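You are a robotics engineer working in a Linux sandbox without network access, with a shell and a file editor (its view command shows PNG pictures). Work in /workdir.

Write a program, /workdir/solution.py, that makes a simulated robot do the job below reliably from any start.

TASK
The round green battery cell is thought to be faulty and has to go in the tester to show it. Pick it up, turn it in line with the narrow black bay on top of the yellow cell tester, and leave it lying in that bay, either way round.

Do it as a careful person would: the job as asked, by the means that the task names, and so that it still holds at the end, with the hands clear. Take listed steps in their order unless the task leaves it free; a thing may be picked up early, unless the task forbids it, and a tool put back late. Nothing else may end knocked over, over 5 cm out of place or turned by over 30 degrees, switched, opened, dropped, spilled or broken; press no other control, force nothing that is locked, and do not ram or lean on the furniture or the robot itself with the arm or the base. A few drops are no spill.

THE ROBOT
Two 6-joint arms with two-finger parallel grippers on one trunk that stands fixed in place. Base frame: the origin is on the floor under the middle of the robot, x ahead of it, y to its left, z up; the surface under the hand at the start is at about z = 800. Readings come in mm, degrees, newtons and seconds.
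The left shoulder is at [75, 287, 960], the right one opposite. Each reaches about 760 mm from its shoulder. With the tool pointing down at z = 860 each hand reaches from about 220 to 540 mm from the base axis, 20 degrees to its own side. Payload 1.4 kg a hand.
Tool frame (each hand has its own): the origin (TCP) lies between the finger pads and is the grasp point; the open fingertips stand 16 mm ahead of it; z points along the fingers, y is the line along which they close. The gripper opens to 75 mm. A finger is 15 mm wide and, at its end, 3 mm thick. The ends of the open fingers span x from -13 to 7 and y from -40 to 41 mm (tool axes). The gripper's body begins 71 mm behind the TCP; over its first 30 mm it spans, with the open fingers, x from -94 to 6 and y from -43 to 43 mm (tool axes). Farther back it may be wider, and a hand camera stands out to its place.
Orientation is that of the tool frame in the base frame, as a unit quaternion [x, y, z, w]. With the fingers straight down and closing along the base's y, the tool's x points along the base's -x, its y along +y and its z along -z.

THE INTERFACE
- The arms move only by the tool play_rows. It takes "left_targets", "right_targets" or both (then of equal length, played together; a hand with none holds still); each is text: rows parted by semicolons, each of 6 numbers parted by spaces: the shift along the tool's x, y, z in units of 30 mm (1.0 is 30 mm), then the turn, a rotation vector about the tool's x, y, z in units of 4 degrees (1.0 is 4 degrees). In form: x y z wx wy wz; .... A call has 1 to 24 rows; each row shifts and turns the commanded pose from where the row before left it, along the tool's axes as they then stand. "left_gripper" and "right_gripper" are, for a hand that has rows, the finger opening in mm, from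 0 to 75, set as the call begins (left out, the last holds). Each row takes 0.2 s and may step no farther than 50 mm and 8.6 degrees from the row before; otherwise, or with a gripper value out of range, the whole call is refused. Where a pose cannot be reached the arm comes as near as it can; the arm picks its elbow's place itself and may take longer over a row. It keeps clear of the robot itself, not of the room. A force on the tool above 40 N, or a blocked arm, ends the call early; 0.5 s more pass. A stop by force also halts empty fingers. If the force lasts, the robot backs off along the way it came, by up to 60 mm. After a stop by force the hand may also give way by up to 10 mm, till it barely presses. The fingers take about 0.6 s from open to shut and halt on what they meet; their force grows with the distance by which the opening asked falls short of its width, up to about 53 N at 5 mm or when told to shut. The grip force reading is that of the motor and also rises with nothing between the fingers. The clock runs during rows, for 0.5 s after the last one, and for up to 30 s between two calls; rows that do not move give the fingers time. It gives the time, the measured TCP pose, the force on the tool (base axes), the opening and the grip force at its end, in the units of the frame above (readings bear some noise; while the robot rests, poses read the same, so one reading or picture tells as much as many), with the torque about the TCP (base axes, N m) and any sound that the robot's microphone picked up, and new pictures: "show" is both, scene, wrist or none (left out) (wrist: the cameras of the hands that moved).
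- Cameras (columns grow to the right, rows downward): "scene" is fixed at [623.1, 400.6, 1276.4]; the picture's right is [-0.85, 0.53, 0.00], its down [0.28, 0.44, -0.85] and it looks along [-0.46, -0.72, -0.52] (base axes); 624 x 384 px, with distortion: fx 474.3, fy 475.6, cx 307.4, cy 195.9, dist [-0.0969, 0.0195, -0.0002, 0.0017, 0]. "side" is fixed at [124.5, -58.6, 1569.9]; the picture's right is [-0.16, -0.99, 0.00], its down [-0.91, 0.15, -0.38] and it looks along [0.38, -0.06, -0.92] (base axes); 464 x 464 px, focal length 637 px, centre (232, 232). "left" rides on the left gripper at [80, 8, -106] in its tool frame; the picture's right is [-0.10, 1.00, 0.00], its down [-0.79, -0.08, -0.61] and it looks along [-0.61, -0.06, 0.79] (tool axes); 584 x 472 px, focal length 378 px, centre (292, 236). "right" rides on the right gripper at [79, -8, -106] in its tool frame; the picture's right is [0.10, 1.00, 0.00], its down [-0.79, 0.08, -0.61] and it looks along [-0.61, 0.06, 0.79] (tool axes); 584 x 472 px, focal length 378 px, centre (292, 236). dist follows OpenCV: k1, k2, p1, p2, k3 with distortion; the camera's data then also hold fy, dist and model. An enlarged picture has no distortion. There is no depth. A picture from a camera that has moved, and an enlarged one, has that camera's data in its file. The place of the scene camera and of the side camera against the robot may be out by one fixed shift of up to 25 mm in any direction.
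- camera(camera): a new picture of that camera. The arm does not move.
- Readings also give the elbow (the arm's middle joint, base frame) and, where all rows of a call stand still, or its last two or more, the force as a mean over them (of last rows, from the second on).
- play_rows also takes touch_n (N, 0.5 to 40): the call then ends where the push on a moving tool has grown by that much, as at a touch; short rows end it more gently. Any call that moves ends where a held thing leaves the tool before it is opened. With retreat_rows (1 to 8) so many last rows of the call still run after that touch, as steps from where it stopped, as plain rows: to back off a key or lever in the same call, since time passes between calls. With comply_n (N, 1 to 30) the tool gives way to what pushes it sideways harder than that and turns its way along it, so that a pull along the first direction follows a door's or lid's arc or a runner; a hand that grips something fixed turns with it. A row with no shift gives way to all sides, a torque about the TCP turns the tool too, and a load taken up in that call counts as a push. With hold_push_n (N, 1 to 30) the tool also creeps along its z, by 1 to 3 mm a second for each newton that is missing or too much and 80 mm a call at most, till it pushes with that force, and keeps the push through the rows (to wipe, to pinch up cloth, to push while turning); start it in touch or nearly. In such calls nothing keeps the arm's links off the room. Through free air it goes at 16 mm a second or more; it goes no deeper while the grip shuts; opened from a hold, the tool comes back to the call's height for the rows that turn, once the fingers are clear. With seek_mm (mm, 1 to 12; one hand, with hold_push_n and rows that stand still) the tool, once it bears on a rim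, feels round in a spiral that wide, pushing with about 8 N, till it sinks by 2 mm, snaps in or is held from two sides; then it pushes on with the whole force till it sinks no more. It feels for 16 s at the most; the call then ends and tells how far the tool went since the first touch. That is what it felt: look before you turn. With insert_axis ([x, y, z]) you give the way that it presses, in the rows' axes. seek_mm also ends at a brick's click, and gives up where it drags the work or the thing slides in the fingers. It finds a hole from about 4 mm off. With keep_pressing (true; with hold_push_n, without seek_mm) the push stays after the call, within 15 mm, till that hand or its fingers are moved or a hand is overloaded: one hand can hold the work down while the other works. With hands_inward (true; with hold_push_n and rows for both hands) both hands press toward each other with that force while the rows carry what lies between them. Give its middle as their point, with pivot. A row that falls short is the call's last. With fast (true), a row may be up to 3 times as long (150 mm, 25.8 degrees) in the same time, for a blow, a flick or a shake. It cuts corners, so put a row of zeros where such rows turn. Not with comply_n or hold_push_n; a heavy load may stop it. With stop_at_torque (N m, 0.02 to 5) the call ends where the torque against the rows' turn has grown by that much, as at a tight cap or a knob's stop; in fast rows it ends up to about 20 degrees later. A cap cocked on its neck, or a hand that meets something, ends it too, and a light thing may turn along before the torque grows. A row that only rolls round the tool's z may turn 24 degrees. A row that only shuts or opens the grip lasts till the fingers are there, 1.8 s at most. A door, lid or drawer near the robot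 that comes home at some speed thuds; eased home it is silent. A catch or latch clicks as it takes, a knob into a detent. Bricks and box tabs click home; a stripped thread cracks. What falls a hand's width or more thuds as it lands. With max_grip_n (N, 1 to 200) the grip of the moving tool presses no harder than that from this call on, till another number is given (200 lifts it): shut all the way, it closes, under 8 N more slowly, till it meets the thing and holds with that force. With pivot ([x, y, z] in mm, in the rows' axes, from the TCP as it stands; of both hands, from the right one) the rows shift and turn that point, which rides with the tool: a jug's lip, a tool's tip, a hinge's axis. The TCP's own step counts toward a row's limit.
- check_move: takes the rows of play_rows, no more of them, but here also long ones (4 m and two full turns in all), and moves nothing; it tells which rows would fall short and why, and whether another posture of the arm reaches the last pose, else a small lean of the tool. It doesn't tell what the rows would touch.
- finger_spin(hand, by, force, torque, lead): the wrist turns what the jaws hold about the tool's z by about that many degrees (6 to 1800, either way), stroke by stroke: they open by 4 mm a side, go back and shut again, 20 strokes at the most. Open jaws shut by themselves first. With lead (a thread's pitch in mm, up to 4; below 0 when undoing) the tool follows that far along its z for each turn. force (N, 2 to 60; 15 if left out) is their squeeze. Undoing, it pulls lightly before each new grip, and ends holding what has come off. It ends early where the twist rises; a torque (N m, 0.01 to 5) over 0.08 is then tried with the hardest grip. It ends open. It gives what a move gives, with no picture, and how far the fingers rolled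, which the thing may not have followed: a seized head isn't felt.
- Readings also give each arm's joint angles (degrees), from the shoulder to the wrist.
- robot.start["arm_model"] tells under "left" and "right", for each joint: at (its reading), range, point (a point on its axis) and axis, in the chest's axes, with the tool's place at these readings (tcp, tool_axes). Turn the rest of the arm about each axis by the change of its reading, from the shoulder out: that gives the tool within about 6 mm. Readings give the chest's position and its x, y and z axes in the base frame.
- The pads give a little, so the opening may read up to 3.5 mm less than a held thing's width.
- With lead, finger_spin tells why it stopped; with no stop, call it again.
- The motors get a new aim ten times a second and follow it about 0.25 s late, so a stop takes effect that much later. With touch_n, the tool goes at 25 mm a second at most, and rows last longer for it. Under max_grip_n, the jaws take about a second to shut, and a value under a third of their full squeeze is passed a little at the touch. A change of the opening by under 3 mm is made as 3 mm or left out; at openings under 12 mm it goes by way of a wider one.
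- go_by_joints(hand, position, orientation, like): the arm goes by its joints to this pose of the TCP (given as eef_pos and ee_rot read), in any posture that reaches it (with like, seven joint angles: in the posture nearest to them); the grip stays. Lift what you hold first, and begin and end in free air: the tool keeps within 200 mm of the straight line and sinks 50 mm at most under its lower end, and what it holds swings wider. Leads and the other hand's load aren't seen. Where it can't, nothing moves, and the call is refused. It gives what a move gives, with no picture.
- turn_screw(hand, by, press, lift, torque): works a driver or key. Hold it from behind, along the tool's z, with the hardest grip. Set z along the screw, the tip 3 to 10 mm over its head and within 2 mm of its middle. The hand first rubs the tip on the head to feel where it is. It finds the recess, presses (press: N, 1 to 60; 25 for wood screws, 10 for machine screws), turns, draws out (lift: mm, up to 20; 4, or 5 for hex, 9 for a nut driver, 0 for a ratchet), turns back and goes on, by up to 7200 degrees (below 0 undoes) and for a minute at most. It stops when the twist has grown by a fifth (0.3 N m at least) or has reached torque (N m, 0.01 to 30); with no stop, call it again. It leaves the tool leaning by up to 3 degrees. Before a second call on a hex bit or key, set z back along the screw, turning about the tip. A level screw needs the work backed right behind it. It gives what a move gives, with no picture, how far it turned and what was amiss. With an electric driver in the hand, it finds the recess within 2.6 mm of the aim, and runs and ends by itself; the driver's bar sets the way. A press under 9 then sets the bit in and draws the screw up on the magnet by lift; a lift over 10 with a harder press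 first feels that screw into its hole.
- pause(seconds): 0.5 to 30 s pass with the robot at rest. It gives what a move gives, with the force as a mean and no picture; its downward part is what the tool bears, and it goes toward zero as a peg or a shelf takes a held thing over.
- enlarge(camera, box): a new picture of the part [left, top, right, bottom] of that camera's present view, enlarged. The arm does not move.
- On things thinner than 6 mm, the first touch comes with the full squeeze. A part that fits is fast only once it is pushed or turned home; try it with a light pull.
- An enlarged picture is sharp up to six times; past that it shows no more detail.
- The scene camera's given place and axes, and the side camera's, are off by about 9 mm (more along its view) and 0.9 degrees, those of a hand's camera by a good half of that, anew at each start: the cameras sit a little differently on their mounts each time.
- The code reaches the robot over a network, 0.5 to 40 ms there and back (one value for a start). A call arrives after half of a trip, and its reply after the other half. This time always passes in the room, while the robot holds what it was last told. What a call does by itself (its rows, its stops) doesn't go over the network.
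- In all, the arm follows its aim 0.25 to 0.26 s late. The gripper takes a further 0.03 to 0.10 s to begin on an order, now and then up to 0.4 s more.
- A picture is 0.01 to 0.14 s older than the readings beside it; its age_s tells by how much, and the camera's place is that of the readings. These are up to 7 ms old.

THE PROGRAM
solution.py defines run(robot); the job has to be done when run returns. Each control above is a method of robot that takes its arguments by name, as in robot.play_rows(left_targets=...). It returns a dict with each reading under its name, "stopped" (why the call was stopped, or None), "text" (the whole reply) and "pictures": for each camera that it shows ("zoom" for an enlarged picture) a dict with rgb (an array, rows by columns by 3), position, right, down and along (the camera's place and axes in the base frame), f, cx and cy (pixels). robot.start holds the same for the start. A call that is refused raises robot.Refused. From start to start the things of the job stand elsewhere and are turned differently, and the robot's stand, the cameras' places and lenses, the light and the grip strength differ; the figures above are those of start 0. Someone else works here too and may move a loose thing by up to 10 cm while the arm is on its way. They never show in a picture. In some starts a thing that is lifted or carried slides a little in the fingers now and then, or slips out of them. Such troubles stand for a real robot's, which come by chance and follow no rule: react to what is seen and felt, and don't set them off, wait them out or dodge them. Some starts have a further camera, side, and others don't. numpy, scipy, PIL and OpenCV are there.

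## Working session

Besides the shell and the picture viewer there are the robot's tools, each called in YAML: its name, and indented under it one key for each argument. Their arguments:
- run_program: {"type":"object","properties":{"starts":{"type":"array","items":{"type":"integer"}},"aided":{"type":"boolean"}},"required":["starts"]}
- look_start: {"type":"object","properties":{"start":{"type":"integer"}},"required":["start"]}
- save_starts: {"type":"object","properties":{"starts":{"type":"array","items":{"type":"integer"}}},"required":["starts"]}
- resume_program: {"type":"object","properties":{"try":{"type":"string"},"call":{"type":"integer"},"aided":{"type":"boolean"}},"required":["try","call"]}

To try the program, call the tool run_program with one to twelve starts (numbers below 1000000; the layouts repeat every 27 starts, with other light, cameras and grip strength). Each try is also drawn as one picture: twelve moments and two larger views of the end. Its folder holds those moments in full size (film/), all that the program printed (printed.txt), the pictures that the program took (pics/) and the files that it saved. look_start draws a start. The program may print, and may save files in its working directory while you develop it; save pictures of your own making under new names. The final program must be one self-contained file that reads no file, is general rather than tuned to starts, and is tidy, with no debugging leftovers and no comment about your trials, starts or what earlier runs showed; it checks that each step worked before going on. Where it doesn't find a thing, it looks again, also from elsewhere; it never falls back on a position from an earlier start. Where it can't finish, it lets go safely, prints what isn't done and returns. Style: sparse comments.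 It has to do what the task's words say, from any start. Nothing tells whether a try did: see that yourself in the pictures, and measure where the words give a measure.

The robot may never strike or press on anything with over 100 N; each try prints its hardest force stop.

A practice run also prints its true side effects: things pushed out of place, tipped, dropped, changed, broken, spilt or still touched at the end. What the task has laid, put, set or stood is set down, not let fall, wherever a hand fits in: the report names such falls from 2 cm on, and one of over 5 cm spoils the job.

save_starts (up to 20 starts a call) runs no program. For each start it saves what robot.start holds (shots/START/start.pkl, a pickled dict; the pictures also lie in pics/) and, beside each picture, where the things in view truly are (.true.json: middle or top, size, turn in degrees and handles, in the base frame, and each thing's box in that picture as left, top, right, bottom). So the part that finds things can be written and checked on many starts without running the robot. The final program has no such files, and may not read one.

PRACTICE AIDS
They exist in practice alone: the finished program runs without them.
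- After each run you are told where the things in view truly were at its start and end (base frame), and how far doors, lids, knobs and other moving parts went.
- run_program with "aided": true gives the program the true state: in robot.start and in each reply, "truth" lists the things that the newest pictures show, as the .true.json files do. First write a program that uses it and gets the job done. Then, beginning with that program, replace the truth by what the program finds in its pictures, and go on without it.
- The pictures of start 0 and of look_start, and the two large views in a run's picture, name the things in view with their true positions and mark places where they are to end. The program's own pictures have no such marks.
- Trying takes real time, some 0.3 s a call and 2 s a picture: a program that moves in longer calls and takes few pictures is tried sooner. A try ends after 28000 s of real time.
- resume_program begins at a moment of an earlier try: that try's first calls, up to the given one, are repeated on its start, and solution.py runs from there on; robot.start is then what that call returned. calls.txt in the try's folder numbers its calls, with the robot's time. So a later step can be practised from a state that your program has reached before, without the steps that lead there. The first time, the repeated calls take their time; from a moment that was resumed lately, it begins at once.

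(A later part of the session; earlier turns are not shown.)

run_program:
  starts: [270,271,272,273,274,275,276,277,278]

```text
start 270: the program ran to its end; ended at 93 s after 92 calls; force stops 0; side effects: none; picture: runs/031_start270/film.png
truly, at the start (base frame, mm): rechargeable cell middle [451.0, -184.0, 807.0], turned -108.0 degrees; tester bay top [459.0, -7.0, 822.0], turned 0.0 degrees; tester spring contact middle [435.0, -7.0, 829.0], slid to -0.0 (shut 0.0, open 4.0); cell tester middle [460.0, -31.0, 817.0], turned 0.0 degrees; load test button middle [487.0, -51.0, 825.0], slid to -0.0 (shut 0.0, open 3.0); parts scale tare button middle [489.0, 205.0, 819.0], slid to -0.0 (shut 0.0, open 2.0); rechargeable cell middle [340.0, -241.0, 807.0], turned -90.0 degrees; right thumb cap middle [544.0, -531.0, 837.0], turned -90.0 degrees; controller direction pad middle [544.0, -485.0, 826.0], slid to -0.0 (shut 0.0, open 2.0); controller power button middle [550.0, -508.0, 826.0], slid to -0.0 (shut 0.0, open 2.0); game controller middle [544.0, -510.0, 818.0], turned -90.0 degrees; direction pad middle [527.0, -148.0, 806.0], turned -90.0 degrees; teal button middle [560.0, -556.0, 826.0], slid to -0.0 (shut 0.0, open 2.0); purple button middle [571.0, -540.0, 826.0], slid to -0.0 (shut 0.0, open 2.0); large two-key contact pad middle [533.0, -338.0, 806.0], turned -90.0 degrees; orange button middle [577.0, -556.0, 826.0], slid to -0.0 (shut 0.0, open 2.0)
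truly, at the end (base frame, mm): rechargeable cell middle [461.0, -6.0, 829.0], turned 180.0 degrees; tester bay top [459.0, -7.0, 822.0], turned 0.0 degrees; tester spring contact middle [433.0, -7.0, 829.0], slid to 1.4 (shut 0.0, open 4.0); cell tester middle [460.0, -31.0, 817.0], turned 0.0 degrees; load test button middle [487.0, -51.0, 825.0], slid to -0.0 (shut 0.0, open 3.0); direction pad middle [527.0, -148.0, 806.0], turned -90.0 degrees; direction pad middle [544.0, -174.0, 806.0], turned -65.0 degrees; compartment divider middle [539.0, -193.0, 821.0], turned -90.0 degrees; parts scale tare button middle [489.0, 205.0, 819.0], slid to -0.0 (shut 0.0, open 2.0); flex film bag middle [559.0, -218.0, 841.0], its own corners [[534.0, -181.0, 842.0], [538.0, -258.0, 837.0], [577.0, -248.0, 842.0], [586.0, -184.0, 841.0]], 100% lying open; flex film bag middle [566.0, -227.0, 840.0], its own corners [[531.0, -176.0, 841.0], [534.0, -273.0, 835.0], [598.0, -276.0, 841.0], [602.0, -183.0, 837.0]], 100% lying open; battery cover middle [584.0, -201.0, 805.0], turned -91.0 degrees; battery pack middle [602.0, -190.0, 805.0], turned -89.0 degrees; rechargeable cell middle [340.0, -241.0, 807.0], turned -90.0 degrees; light guide middle [611.0, -212.0, 808.0], turned -90.0 degrees; pry tool middle [613.0, -205.0, 803.0], turned -90.0 degrees
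truly, parts that move: tester spring contact slides from 0 (shut) to 4 (open) mm: -0 at the start, -0 to 1.5 on the way, 1.4 at the end; load test button slides from 0 (shut) to 3 (open) mm: -0 at the start, -0 to -0 on the way, -0 at the end; parts scale tare button slides from 0 (shut) to 2 (open) mm: -0 at the start, -0 to -0 on the way, -0 at the end; controller direction pad slides from 0 (shut) to 2 (open) mm: -0 at the start, -0 to -0 on the way, -0 at the end; controller power button slides from 0 (shut) to 2 (open) mm: -0 at the start, -0 to -0 on the way, -0 at the end; teal button slides from 0 (shut) to 2 (open) mm: -0 at the start, -0 to -0 on the way, -0 at the end; purple button slides from 0 (shut) to 2 (open) mm: -0 at the start, -0 to -0 on the way, -0 at the end; orange button slides from 0 (shut) to 2 (open) mm: -0 at the start, -0 to -0 on the way, -0 at the end
The green cell lies in the tester's bay.

start 271: the program ran to its end; ended at 110 s after 114 calls; force stops 0; side effects: none; picture: runs/031_start271/film.png
truly, at the start (base frame, mm): rechargeable cell middle [383.0, -97.0, 807.0], turned -110.0 degrees; tester bay top [441.0, 34.0, 822.0], turned 0.0 degrees; rechargeable cell middle [321.0, -200.0, 807.0], turned -90.0 degrees; tester spring contact middle [416.0, 34.0, 829.0], slid to -0.0 (shut 0.0, open 4.0); cell tester middle [441.0, 10.0, 817.0], turned 0.0 degrees; load test button middle [468.0, -10.0, 825.0], slid to -0.0 (shut 0.0, open 3.0); parts scale tare button middle [539.0, 155.0, 819.0], slid to -0.0 (shut 0.0, open 2.0); direction pad middle [577.0, -198.0, 806.0], turned -90.0 degrees; direction pad middle [594.0, -224.0, 806.0], turned -65.0 degrees; flex film bag middle [609.0, -268.0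, 841.0], its own corners [[584.0, -231.0, 842.0], [588.0, -308.0, 837.0], [627.0, -298.0, 842.0], [636.0, -234.0, 841.0]], 100% lying open; flex film bag middle [616.0, -277.0, 840.0], its own corners [[581.0, -226.0, 841.0], [584.0, -323.0, 835.0], [648.0, -326.0, 841.0], [651.0, -233.0, 837.0]], 100% lying open; battery cover middle [634.0, -251.0, 805.0], turned -91.0 degrees; organiser lid middle [637.0, -303.0, 849.0], turned to -0.0 degrees (shut 0.0, open 185.0); battery pack middle [652.0, -240.0, 805.0], turned -89.0 degrees; parts organiser middle [637.0, -297.0, 821.0], turned -90.0 degrees; large two-key contact pad middle [583.0, -388.0, 806.0], turned -90.0 degrees
truly, at the end (base frame, mm): rechargeable cell middle [441.0, 34.0, 829.0], turned -180.0 degrees; tester bay top [440.0, 34.0, 822.0], turned 0.0 degrees; tester spring contact middle [414.0, 34.0, 829.0], slid to 1.4 (shut 0.0, open 4.0); cell tester middle [441.0, 10.0, 817.0], turned 0.0 degrees; load test button middle [468.0, -10.0, 825.0], slid to -0.0 (shut 0.0, open 3.0); parts scale tare button middle [539.0, 155.0, 819.0], slid to -0.0 (shut 0.0, open 2.0); parts scale middle [625.0, 210.0, 809.0], turned -90.0 degrees; rechargeable cell middle [321.0, -200.0, 807.0], turned -90.0 degrees; flex film bag middle [609.0, -268.0, 841.0], its own corners [[584.0, -231.0, 842.0], [588.0, -308.0, 837.0], [627.0, -298.0, 842.0], [636.0, -234.0, 841.0]], 100% lying open; flex film bag middle [616.0, -277.0, 840.0], its own corners [[581.0, -226.0, 841.0], [584.0, -323.0, 835.0], [648.0, -326.0, 841.0], [651.0, -233.0, 837.0]], 100% lying open; parts dish middle [610.0, 410.0, 821.0], turned -90.0 degrees; mini screwdriver middle [687.0, -247.0, 805.0], turned -90.0 degrees; pry tool middle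 [663.0, -255.0, 803.0], turned -90.0 degrees; organiser lid middle [637.0, -303.0, 849.0], turned to -0.0 degrees (shut 0.0, open 185.0); parts organiser middle [637.0, -297.0, 821.0], turned -90.0 degrees; charge button middle [828.0, 90.0, 827.0], slid to -0.0 (shut 0.0, open 3.0)
truly, parts that move: tester spring contact slides from 0 (shut) to 4 (open) mm: -0 at the start, -0 to 1.5 on the way, 1.4 at the end; load test button slides from 0 (shut) to 3 (open) mm: -0 at the start, -0 to -0 on the way, -0 at the end; parts scale tare button slides from 0 (shut) to 2 (open) mm: -0 at the start, -0 to -0 on the way, -0 at the end; organiser lid turns from 0 (shut) to 185 (open) degrees: -0 at the start, -0 to -0 on the way, -0 at the end; charge button slides from 0 (shut) to 3 (open) mm: -0 at the start, -0 to -0 on the way, -0 at the end; cleaner degas button slides from 0 (shut) to 3 (open) mm: -0 at the start, -0 to -0 on the way, -0 at the end
The green cell lies in the tester's bay.

start 272: the program ran to its end; ended at 95 s after 103 calls; force stops 0; side effects: none; picture: runs/031_start272/film.png
truly, at the start (base frame, mm): rechargeable cell middle [317.0, -117.0, 807.0], turned -8.0 degrees; tester bay top [459.0, -2.0, 822.0], turned 0.0 degrees; rechargeable cell middle [340.0, -236.0, 807.0], turned -90.0 degrees; tester spring contact middle [435.0, -2.0, 829.0], slid to -0.0 (shut 0.0, open 4.0); compartment divider middle [539.0, -193.0, 821.0], turned -90.0 degrees; flex film bag middle [559.0, -218.0, 841.0], its own corners [[534.0, -181.0, 842.0], [538.0, -258.0, 837.0], [577.0, -248.0, 842.0], [586.0, -184.0, 841.0]], 100% lying open; direction pad middle [527.0, -148.0, 806.0], turned -90.0 degrees; flex film bag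 middle [566.0, -227.0, 840.0], its own corners [[531.0, -176.0, 841.0], [534.0, -273.0, 835.0], [598.0, -276.0, 841.0], [602.0, -183.0, 837.0]], 100% lying open; compartment divider middle [539.0, -309.0, 821.0], turned -90.0 degrees; load test button middle [487.0, -46.0, 825.0], slid to -0.0 (shut 0.0, open 3.0); direction pad middle [544.0, -174.0, 806.0], turned -65.0 degrees; cell tester middle [460.0, -26.0, 817.0], turned 0.0 degrees; organiser lid middle [587.0, -253.0, 849.0], turned to -0.0 degrees (shut 0.0, open 185.0); round four-way contact pad middle [548.0, -293.0, 803.0], turned -90.0 degrees; large two-key contact pad middle [533.0, -338.0, 806.0], turned -90.0 degrees; parts scale tare button middle [489.0, 205.0, 819.0], slid to -0.0 (shut 0.0, open 2.0)
truly, at the end (base frame, mm): rechargeable cell middle [460.0, -2.0, 829.0], turned 1.0 degrees; tester bay top [459.0, -2.0, 822.0], turned 1.0 degrees; tester spring contact middle [433.0, -2.0, 829.0], slid to 1.4 (shut 0.0, open 4.0); cell tester middle [460.0, -26.0, 817.0], turned 1.0 degrees; load test button middle [487.0, -45.0, 825.0], slid to -0.0 (shut 0.0, open 3.0); direction pad middle [527.0, -148.0, 806.0], turned -90.0 degrees; direction pad middle [544.0, -174.0, 806.0], turned -65.0 degrees; compartment divider middle [539.0, -193.0, 821.0], turned -90.0 degrees; parts scale tare button middle [489.0, 205.0, 819.0], slid to -0.0 (shut 0.0, open 2.0); flex film bag middle [559.0, -218.0, 841.0], its own corners [[534.0, -181.0, 842.0], [538.0, -258.0, 837.0], [577.0, -248.0, 842.0], [586.0, -184.0, 841.0]], 100% lying open; flex film bag middle [566.0, -227.0, 840.0], its own corners [[531.0, -176.0, 841.0], [534.0, -273.0, 835.0], [598.0, -276.0, 841.0], [602.0, -183.0, 837.0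]], 100% lying open; battery cover middle [584.0, -201.0, 805.0], turned -91.0 degrees; rechargeable cell middle [340.0, -236.0, 807.0], turned -90.0 degrees; battery pack middle [602.0, -190.0, 805.0], turned -89.0 degrees; light guide middle [611.0, -212.0, 808.0], turned -90.0 degrees; pry tool middle [613.0, -205.0, 803.0], turned -90.0 degrees
truly, parts that move: tester spring contact slides from 0 (shut) to 4 (open) mm: -0 at the start, -0 to 1.5 on the way, 1.4 at the end; load test button slides from 0 (shut) to 3 (open) mm: -0 at the start, -0 to -0 on the way, -0 at the end; organiser lid turns from 0 (shut) to 185 (open) degrees: -0 at the start, -0 to -0 on the way, -0 at the end; parts scale tare button slides from 0 (shut) to 2 (open) mm: -0 at the start, -0 to -0 on the way, -0 at the end; controller direction pad slides from 0 (shut) to 2 (open) mm: -0 at the start, -0 to -0 on the way, -0 at the end
The green cell lies in the tester's bay.

start 273: the program ran to its end; ended at 98 s after 97 calls; force stops 0; side effects: none; picture: runs/031_start273/film.png
truly, at the start (base frame, mm): rechargeable cell middle [232.0, 71.0, 807.0], turned -122.0 degrees; tester bay top [357.0, 84.0, 822.0], turned 0.0 degrees; tester spring contact middle [332.0, 84.0, 829.0], slid to -0.0 (shut 0.0, open 4.0); load test button middle [384.0, 40.0, 825.0], slid to -0.0 (shut 0.0, open 3.0); cell tester middle [357.0, 60.0, 817.0], turned 0.0 degrees; rechargeable cell middle [237.0, -150.0, 807.0], turned -90.0 degrees; parts scale tare button middle [489.0, 205.0, 819.0], slid to -0.0 (shut 0.0, open 2.0); direction pad middle [527.0, -148.0, 806.0], turned -90.0 degrees; compartment divider middle [539.0, -193.0, 821.0], turned -90.0 degrees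; direction pad middle [544.0, -174.0, 806.0], turned -65.0 degrees; flex film bag middle [559.0, -218.0, 841.0], its own corners [[534.0, -181.0, 842.0], [538.0, -258.0, 837.0], [577.0, -248.0, 842.0], [586.0, -184.0, 841.0]], 100% lying open; parts scale middle [575.0, 260.0, 809.0], turned -90.0 degrees; flex film bag middle [566.0, -227.0, 840.0], its own corners [[531.0, -176.0, 841.0], [534.0, -273.0, 835.0], [598.0, -276.0, 841.0], [602.0, -183.0, 837.0]], 100% lying open; battery cover middle [584.0, -201.0, 805.0], turned -91.0 degrees; organiser lid middle [587.0, -253.0, 849.0], turned to -0.0 degrees (shut 0.0, open 185.0); battery pack middle [602.0, -190.0, 805.0], turned -89.0 degrees
truly, at the end (base frame, mm): rechargeable cell middle [358.0, 83.0, 829.0], turned 0.0 degrees; tester bay top [356.0, 84.0, 822.0], turned 0.0 degrees; tester spring contact middle [330.0, 84.0, 829.0], slid to 1.4 (shut 0.0, open 4.0); load test button middle [384.0, 40.0, 825.0], slid to -0.0 (shut 0.0, open 3.0); cell tester middle [357.0, 60.0, 817.0], turned 0.0 degrees; parts scale tare button middle [489.0, 205.0, 819.0], slid to -0.0 (shut 0.0, open 2.0); rechargeable cell middle [237.0, -150.0, 807.0], turned -90.0 degrees; parts scale middle [575.0, 260.0, 809.0], turned -90.0 degrees; compartment divider middle [539.0, -309.0, 821.0], turned -90.0 degrees; direction pad middle [527.0, -148.0, 806.0], turned -90.0 degrees; large two-key contact pad middle [533.0, -338.0, 806.0], turned -90.0 degrees; wide four-key contact pad middle [545.0, -340.0, 803.0], turned -90.0 degrees; round four-way contact pad middle [548.0, -293.0, 803.0], turned -90.0 degrees; diamond four-key contact pad middle [551.0, -347.0, 805.0], turned -90.0 degrees; flex film bag middle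 [566.0, -227.0, 840.0], its own corners [[531.0, -176.0, 841.0], [534.0, -273.0, 835.0], [598.0, -276.0, 841.0], [602.0, -183.0, 837.0]], 100% lying open; direction pad middle [544.0, -174.0, 806.0], turned -65.0 degrees
truly, parts that move: tester spring contact slides from 0 (shut) to 4 (open) mm: -0 at the start, -0 to 1.4 on the way, 1.4 at the end; load test button slides from 0 (shut) to 3 (open) mm: -0 at the start, -0 to -0 on the way, -0 at the end; parts scale tare button slides from 0 (shut) to 2 (open) mm: -0 at the start, -0 to -0 on the way, -0 at the end; organiser lid turns from 0 (shut) to 185 (open) degrees: -0 at the start, -0 to -0 on the way, -0 at the end
The green cell lies in the tester's bay.

start 274: the program ran to its end; ended at 102 s after 102 calls; force stops 0; side effects: none; picture: runs/031_start274/film.png
truly, at the start (base frame, mm): rechargeable cell middle [401.0, -71.0, 807.0], turned 123.0 degrees; tester bay top [509.0, -35.0, 822.0], turned 0.0 degrees; rechargeable cell middle [390.0, -269.0, 807.0], turned -90.0 degrees; tester spring contact middle [485.0, -35.0, 829.0], slid to -0.0 (shut 0.0, open 4.0); cell tester middle [510.0, -59.0, 817.0], turned 0.0 degrees; load test button middle [537.0, -79.0, 825.0], slid to -0.0 (shut 0.0, open 3.0); parts scale tare button middle [539.0, 205.0, 819.0], slid to -0.0 (shut 0.0, open 2.0); direction pad middle [577.0, -148.0, 806.0], turned -90.0 degrees; compartment divider middle [589.0, -193.0, 821.0], turned -90.0 degrees; flex film bag middle [609.0, -218.0, 841.0], its own corners [[584.0, -181.0, 842.0], [588.0, -258.0, 837.0], [627.0, -248.0, 842.0], [636.0, -184.0, 841.0]], 100% lying open; direction pad middle [594.0, -174.0, 806.0], turned -65.0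 degrees; flex film bag middle [616.0, -227.0, 840.0], its own corners [[581.0, -176.0, 841.0], [584.0, -273.0, 835.0], [648.0, -276.0, 841.0], [652.0, -183.0, 837.0]], 100% lying open; compartment divider middle [589.0, -309.0, 821.0], turned -90.0 degrees; organiser lid middle [637.0, -253.0, 849.0], turned to -0.0 degrees (shut 0.0, open 185.0); round four-way contact pad middle [598.0, -293.0, 803.0], turned -90.0 degrees; battery cover middle [634.0, -201.0, 805.0], turned -91.0 degrees
truly, at the end (base frame, mm): rechargeable cell middle [511.0, -34.0, 829.0], turned 0.0 degrees; tester bay top [510.0, -35.0, 822.0], turned 0.0 degrees; tester spring contact middle [484.0, -35.0, 829.0], slid to 1.4 (shut 0.0, open 4.0); cell tester middle [510.0, -59.0, 817.0], turned 0.0 degrees; load test button middle [537.0, -79.0, 825.0], slid to -0.0 (shut 0.0, open 3.0); direction pad middle [577.0, -148.0, 806.0], turned -90.0 degrees; direction pad middle [594.0, -174.0, 806.0], turned -65.0 degrees; compartment divider middle [589.0, -193.0, 821.0], turned -90.0 degrees; flex film bag middle [609.0, -218.0, 841.0], its own corners [[584.0, -181.0, 842.0], [588.0, -258.0, 837.0], [627.0, -248.0, 842.0], [636.0, -184.0, 841.0]], 100% lying open; flex film bag middle [616.0, -227.0, 840.0], its own corners [[581.0, -176.0, 841.0], [584.0, -273.0, 835.0], [648.0, -276.0, 841.0], [652.0, -183.0, 837.0]], 100% lying open; battery cover middle [634.0, -201.0, 805.0], turned -91.0 degrees; battery pack middle [652.0, -190.0, 805.0], turned -89.0 degrees; parts scale tare button middle [539.0, 205.0, 819.0], slid to -0.0 (shut 0.0, open 2.0); rechargeable cell middle [390.0, -269.0, 807.0], turned -90.0 degrees; light guide middle [661.0, -212.0, 808.0], turned -90.0 degrees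; organiser lid middle [637.0, -253.0, 849.0], turned to -0.0 degrees (shut 0.0, open 185.0)
truly, parts that move: tester spring contact slides from 0 (shut) to 4 (open) mm: -0 at the start, -0 to 1.4 on the way, 1.4 at the end; load test button slides from 0 (shut) to 3 (open) mm: -0 at the start, -0 to -0 on the way, -0 at the end; parts scale tare button slides from 0 (shut) to 2 (open) mm: -0 at the start, -0 to -0 on the way, -0 at the end; organiser lid turns from 0 (shut) to 185 (open) degrees: -0 at the start, -0 to -0 on the way, -0 at the end; controller direction pad slides from 0 (shut) to 2 (open) mm: -0 at the start, -0 to -0 on the way, -0 at the end
The green cell lies in the tester's bay.

start 275: the program ran to its end; ended at 84 s after 91 calls; force stops 0; side effects: none; picture: runs/031_start275/film.png
truly, at the start (base frame, mm): rechargeable cell middle [365.0, -100.0, 807.0], turned -177.0 degrees; tester bay top [459.0, -40.0, 822.0], turned 0.0 degrees; rechargeable cell middle [340.0, -274.0, 807.0], turned -90.0 degrees; tester spring contact middle [435.0, -40.0, 829.0], slid to -0.0 (shut 0.0, open 4.0); cell tester middle [460.0, -64.0, 817.0], turned 0.0 degrees; compartment divider middle [539.0, -193.0, 821.0], turned -90.0 degrees; flex film bag middle [559.0, -218.0, 841.0], its own corners [[534.0, -181.0, 842.0], [538.0, -258.0, 837.0], [577.0, -248.0, 842.0], [586.0, -184.0, 841.0]], 100% lying open; parts scale tare button middle [489.0, 205.0, 819.0], slid to -0.0 (shut 0.0, open 2.0); load test button middle [487.0, -84.0, 825.0], slid to -0.0 (shut 0.0, open 3.0); compartment divider middle [539.0, -309.0, 821.0], turned -90.0 degrees; flex film bag middle [566.0, -227.0, 840.0], its own corners [[531.0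, -176.0, 841.0], [534.0, -273.0, 835.0], [598.0, -276.0, 841.0], [602.0, -183.0, 837.0]], 100% lying open; direction pad middle [527.0, -148.0, 806.0], turned -90.0 degrees; large two-key contact pad middle [533.0, -338.0, 806.0], turned -90.0 degrees; organiser lid middle [587.0, -253.0, 849.0], turned to -0.0 degrees (shut 0.0, open 185.0); direction pad middle [544.0, -174.0, 806.0], turned -65.0 degrees; round four-way contact pad middle [548.0, -293.0, 803.0], turned -90.0 degrees
truly, at the end (base frame, mm): rechargeable cell middle [459.0, -39.0, 829.0], turned -179.0 degrees; tester bay top [458.0, -39.0, 822.0], turned 1.0 degrees; tester spring contact middle [432.0, -40.0, 829.0], slid to 1.4 (shut 0.0, open 4.0); cell tester middle [459.0, -63.0, 817.0], turned 1.0 degrees; load test button middle [486.0, -83.0, 825.0], slid to -0.0 (shut 0.0, open 3.0); direction pad middle [527.0, -148.0, 806.0], turned -90.0 degrees; direction pad middle [544.0, -174.0, 806.0], turned -65.0 degrees; compartment divider middle [539.0, -193.0, 821.0], turned -90.0 degrees; flex film bag middle [559.0, -218.0, 841.0], its own corners [[534.0, -181.0, 842.0], [538.0, -258.0, 837.0], [577.0, -248.0, 842.0], [586.0, -184.0, 841.0]], 100% lying open; flex film bag middle [566.0, -227.0, 840.0], its own corners [[531.0, -176.0, 841.0], [534.0, -273.0, 835.0], [598.0, -276.0, 841.0], [602.0, -183.0, 837.0]], 100% lying open; battery cover middle [584.0, -201.0, 805.0], turned -91.0 degrees; battery pack middle [602.0, -190.0, 805.0], turned -89.0 degrees; light guide middle [611.0, -212.0, 808.0], turned -90.0 degrees; organiser lid middle [587.0, -253.0, 849.0], turned to -0.0 degrees (shut 0.0, open 185.0); pry tool middle [613.0, -205.0, 803.0], turned -90.0 degrees; parts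 scale tare button middle [489.0, 205.0, 819.0], slid to -0.0 (shut 0.0, open 2.0)
truly, parts that move: tester spring contact slides from 0 (shut) to 4 (open) mm: -0 at the start, -0 to 1.4 on the way, 1.4 at the end; parts scale tare button slides from 0 (shut) to 2 (open) mm: -0 at the start, -0 to -0 on the way, -0 at the end; load test button slides from 0 (shut) to 3 (open) mm: -0 at the start, -0 to -0 on the way, -0 at the end; organiser lid turns from 0 (shut) to 185 (open) degrees: -0 at the start, -0 to -0 on the way, -0 at the end; controller direction pad slides from 0 (shut) to 2 (open) mm: -0 at the start, -0 to -0 on the way, -0 at the end
The green cell lies in the tester's bay.

start 276: the program ran to its end; ended at 86 s after 91 calls; force stops 0; side effects: none; picture: runs/031_start276/film.png
truly, at the start (base frame, mm): rechargeable cell middle [332.0, -172.0, 807.0], turned -40.0 degrees; tester bay top [459.0, -12.0, 822.0], turned 0.0 degrees; rechargeable cell middle [340.0, -246.0, 807.0], turned -90.0 degrees; tester spring contact middle [435.0, -12.0, 829.0], slid to -0.0 (shut 0.0, open 4.0); cell tester middle [460.0, -36.0, 817.0], turned 0.0 degrees; load test button middle [487.0, -56.0, 825.0], slid to -0.0 (shut 0.0, open 3.0); parts scale tare button middle [489.0, 205.0, 819.0], slid to -0.0 (shut 0.0, open 2.0); compartment divider middle [539.0, -193.0, 821.0], turned -90.0 degrees; flex film bag middle [559.0, -218.0, 841.0], its own corners [[534.0, -181.0, 842.0], [538.0, -258.0, 837.0], [577.0, -248.0, 842.0], [586.0, -184.0, 841.0]], 100% lying open; direction pad middle [527.0, -148.0, 806.0], turned -90.0 degrees; flex film bag middle [566.0, -227.0, 840.0], its own corners [[531.0, -176.0, 841.0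], [534.0, -273.0, 835.0], [598.0, -276.0, 841.0], [602.0, -183.0, 837.0]], 100% lying open; compartment divider middle [539.0, -309.0, 821.0], turned -90.0 degrees; direction pad middle [544.0, -174.0, 806.0], turned -65.0 degrees; organiser lid middle [587.0, -253.0, 849.0], turned to -0.0 degrees (shut 0.0, open 185.0); round four-way contact pad middle [548.0, -293.0, 803.0], turned -90.0 degrees; glossy ribbed trigger middle [580.0, -293.0, 834.0], turned -90.0 degrees
truly, at the end (base frame, mm): rechargeable cell middle [460.0, -12.0, 829.0], turned 0.0 degrees; tester bay top [459.0, -12.0, 822.0], turned 0.0 degrees; tester spring contact middle [433.0, -12.0, 829.0], slid to 1.4 (shut 0.0, open 4.0); cell tester middle [460.0, -36.0, 817.0], turned 0.0 degrees; load test button middle [487.0, -56.0, 825.0], slid to -0.0 (shut 0.0, open 3.0); direction pad middle [527.0, -148.0, 806.0], turned -90.0 degrees; direction pad middle [544.0, -174.0, 806.0], turned -65.0 degrees; compartment divider middle [539.0, -193.0, 821.0], turned -90.0 degrees; flex film bag middle [559.0, -218.0, 841.0], its own corners [[534.0, -181.0, 842.0], [538.0, -258.0, 837.0], [577.0, -248.0, 842.0], [586.0, -184.0, 841.0]], 100% lying open; parts scale tare button middle [489.0, 205.0, 819.0], slid to -0.0 (shut 0.0, open 2.0); flex film bag middle [566.0, -227.0, 840.0], its own corners [[531.0, -176.0, 841.0], [534.0, -273.0, 835.0], [598.0, -276.0, 841.0], [602.0, -183.0, 837.0]], 100% lying open; battery cover middle [584.0, -201.0, 805.0], turned -91.0 degrees; battery pack middle [602.0, -190.0, 805.0], turned -89.0 degrees; light guide middle [611.0, -212.0, 808.0], turned -90.0 degrees; rechargeable cell middle [340.0, -246.0, 807.0], turned -90.0 degrees; pry tool middle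 [613.0, -205.0, 803.0], turned -90.0 degrees
truly, parts that move: tester spring contact slides from 0 (shut) to 4 (open) mm: -0 at the start, -0 to 1.4 on the way, 1.4 at the end; load test button slides from 0 (shut) to 3 (open) mm: -0 at the start, -0 to -0 on the way, -0 at the end; parts scale tare button slides from 0 (shut) to 2 (open) mm: -0 at the start, -0 to -0 on the way, -0 at the end; organiser lid turns from 0 (shut) to 185 (open) degrees: -0 at the start, -0 to -0 on the way, -0 at the end; controller direction pad slides from 0 (shut) to 2 (open) mm: -0 at the start, -0 to -0 on the way, -0 at the end
The green cell lies in the tester's bay.

start 277: the program ran to its end; ended at 77 s after 76 calls; force stops 0; side effects: none; picture: runs/031_start277/film.png
truly, at the start (base frame, mm): rechargeable cell middle [265.0, -156.0, 807.0], turned -51.0 degrees; tester bay top [338.0, 34.0, 822.0], turned 0.0 degrees; tester spring contact middle [313.0, 34.0, 829.0], slid to -0.0 (shut 0.0, open 4.0); cell tester middle [338.0, 10.0, 817.0], turned 0.0 degrees; load test button middle [365.0, -10.0, 825.0], slid to -0.0 (shut 0.0, open 3.0); rechargeable cell middle [218.0, -200.0, 807.0], turned -90.0 degrees; parts scale tare button middle [489.0, 155.0, 819.0], slid to -0.0 (shut 0.0, open 2.0); direction pad middle [527.0, -198.0, 806.0], turned -90.0 degrees; compartment divider middle [539.0, -243.0, 821.0], turned -90.0 degrees; flex film bag middle [559.0, -268.0, 841.0], its own corners [[534.0, -231.0, 842.0], [538.0, -308.0, 837.0], [577.0, -298.0, 842.0], [586.0, -234.0, 841.0]], 100% lying open; direction pad middle [544.0, -224.0, 806.0], turned -65.0 degrees; flex film bag middle [566.0, -277.0, 840.0], its own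 corners [[531.0, -226.0, 841.0], [534.0, -323.0, 835.0], [598.0, -326.0, 841.0], [601.0, -233.0, 837.0]], 100% lying open; organiser lid middle [587.0, -303.0, 849.0], turned to -0.0 degrees (shut 0.0, open 185.0); battery cover middle [584.0, -251.0, 805.0], turned -91.0 degrees; parts scale middle [575.0, 210.0, 809.0], turned -90.0 degrees; parts organiser middle [587.0, -297.0, 821.0], turned -90.0 degrees
truly, at the end (base frame, mm): rechargeable cell middle [338.0, 36.0, 829.0], turned 0.0 degrees; tester bay top [337.0, 34.0, 822.0], turned 0.0 degrees; tester spring contact middle [311.0, 34.0, 829.0], slid to 1.4 (shut 0.0, open 4.0); load test button middle [365.0, -10.0, 825.0], slid to -0.0 (shut 0.0, open 3.0); cell tester middle [338.0, 10.0, 817.0], turned 0.0 degrees; parts scale tare button middle [489.0, 155.0, 819.0], slid to -0.0 (shut 0.0, open 2.0); rechargeable cell middle [218.0, -200.0, 807.0], turned -90.0 degrees; parts scale middle [575.0, 210.0, 809.0], turned -90.0 degrees; direction pad middle [527.0, -198.0, 806.0], turned -90.0 degrees; parts dish middle [560.0, 410.0, 821.0], turned -90.0 degrees; direction pad middle [544.0, -224.0, 806.0], turned -65.0 degrees; compartment divider middle [539.0, -243.0, 821.0], turned -90.0 degrees; flex film bag middle [559.0, -268.0, 841.0], its own corners [[534.0, -231.0, 842.0], [538.0, -308.0, 837.0], [577.0, -298.0, 842.0], [586.0, -234.0, 841.0]], 100% lying open; flex film bag middle [566.0, -277.0, 840.0], its own corners [[531.0, -226.0, 841.0], [534.0, -323.0, 835.0], [598.0, -326.0, 841.0], [601.0, -233.0, 837.0]], 100% lying open; battery cover middle [584.0, -251.0, 805.0], turned -91.0 degrees; battery pack middle [602.0, -240.0, 805.0], turned -89.0 degrees
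truly, parts that move: tester spring contact slides from 0 (shut) to 4 (open) mm: -0 at the start, -0 to 1.4 on the way, 1.4 at the end; load test button slides from 0 (shut) to 3 (open) mm: -0 at the start, -0 to -0 on the way, -0 at the end; parts scale tare button slides from 0 (shut) to 2 (open) mm: -0 at the start, -0 to -0 on the way, -0 at the end; organiser lid turns from 0 (shut) to 185 (open) degrees: -0 at the start, -0 to -0 on the way, -0 at the end
The green cell lies in the tester's bay.

start 278: the program ran to its end; ended at 113 s after 121 calls; force stops 0; side effects: none; picture: runs/031_start278/film.png
truly, at the start (base frame, mm): rechargeable cell middle [371.0, -38.0, 807.0], turned 178.0 degrees; tester bay top [509.0, 84.0, 822.0], turned 0.0 degrees; rechargeable cell middle [389.0, -150.0, 807.0], turned -90.0 degrees; tester spring contact middle [484.0, 84.0, 829.0], slid to -0.0 (shut 0.0, open 4.0); parts scale tare button middle [489.0, 205.0, 819.0], slid to -0.0 (shut 0.0, open 2.0); cell tester middle [509.0, 60.0, 817.0], turned 0.0 degrees; direction pad middle [527.0, -148.0, 806.0], turned -90.0 degrees; compartment divider middle [539.0, -193.0, 821.0], turned -90.0 degrees; load test button middle [536.0, 40.0, 825.0], slid to -0.0 (shut 0.0, open 3.0); direction pad middle [544.0, -174.0, 806.0], turned -65.0 degrees; flex film bag middle [559.0, -218.0, 841.0], its own corners [[534.0, -181.0, 842.0], [538.0, -258.0, 837.0], [577.0, -248.0, 842.0], [586.0, -184.0, 841.0]], 100% lying open; flex film bag middle [566.0, -227.0, 840.0], its own corners [[531.0, -176.0, 841.0], [534.0, -273.0, 835.0], [598.0, -276.0, 841.0], [602.0, -183.0, 837.0]], 100% lying open; organiser lid middle [587.0, -253.0,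 849.0], turned to -0.0 degrees (shut 0.0, open 185.0); battery cover middle [584.0, -201.0, 805.0], turned -91.0 degrees; compartment divider middle [539.0, -309.0, 821.0], turned -90.0 degrees; round four-way contact pad middle [548.0, -293.0, 803.0], turned -90.0 degrees
truly, at the end (base frame, mm): rechargeable cell middle [510.0, 84.0, 829.0], turned 180.0 degrees; tester bay top [509.0, 84.0, 822.0], turned 0.0 degrees; tester spring contact middle [482.0, 84.0, 829.0], slid to 1.4 (shut 0.0, open 4.0); cell tester middle [509.0, 60.0, 817.0], turned 0.0 degrees; load test button middle [536.0, 40.0, 825.0], slid to -0.0 (shut 0.0, open 3.0); parts scale tare button middle [489.0, 205.0, 819.0], slid to -0.0 (shut 0.0, open 2.0); parts scale middle [575.0, 260.0, 809.0], turned -90.0 degrees; direction pad middle [527.0, -148.0, 806.0], turned -90.0 degrees; rechargeable cell middle [389.0, -150.0, 807.0], turned -90.0 degrees; direction pad middle [544.0, -174.0, 806.0], turned -65.0 degrees; compartment divider middle [539.0, -193.0, 821.0], turned -90.0 degrees; rechargeable cell middle [714.0, -90.0, 807.0], turned -63.0 degrees; charge button middle [778.0, 140.0, 827.0], slid to -0.0 (shut 0.0, open 3.0); compartment divider middle [539.0, -309.0, 821.0], turned -90.0 degrees; large two-key contact pad middle [533.0, -338.0, 806.0], turned -90.0 degrees; flex film bag middle [559.0, -218.0, 841.0], its own corners [[534.0, -181.0, 842.0], [538.0, -258.0, 837.0], [577.0, -248.0, 842.0], [586.0, -184.0, 841.0]], 100% lying open
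truly, parts that move: tester spring contact slides from 0 (shut) to 4 (open) mm: -0 at the start, -0 to 1.4 on the way, 1.4 at the end; parts scale tare button slides from 0 (shut) to 2 (open) mm: -0 at the start, -0 to -0 on the way, -0 at the end; load test button slides from 0 (shut) to 3 (open) mm: -0 at the start, -0 to -0 on the way, -0 at the end; organiser lid turns from 0 (shut) to 185 (open) degrees: -0 at the start, -0 to -0 on the way, -0 at the end; charge button slides from 0 (shut) to 3 (open) mm: -0 at the start, -0 to -0 on the way, -0 at the end
The green cell lies in the tester's bay.
```

```bash
cd /workdir && md5sum solution.py && wc -l solution.py && ls
```

```text
6314b840e8f047fa52601d90695512a8  solution.py
1156 solution.py
dev
pics
runs
shots
solution.py
src
src_v1
src_v2
src_v3
src_v4
start0
```

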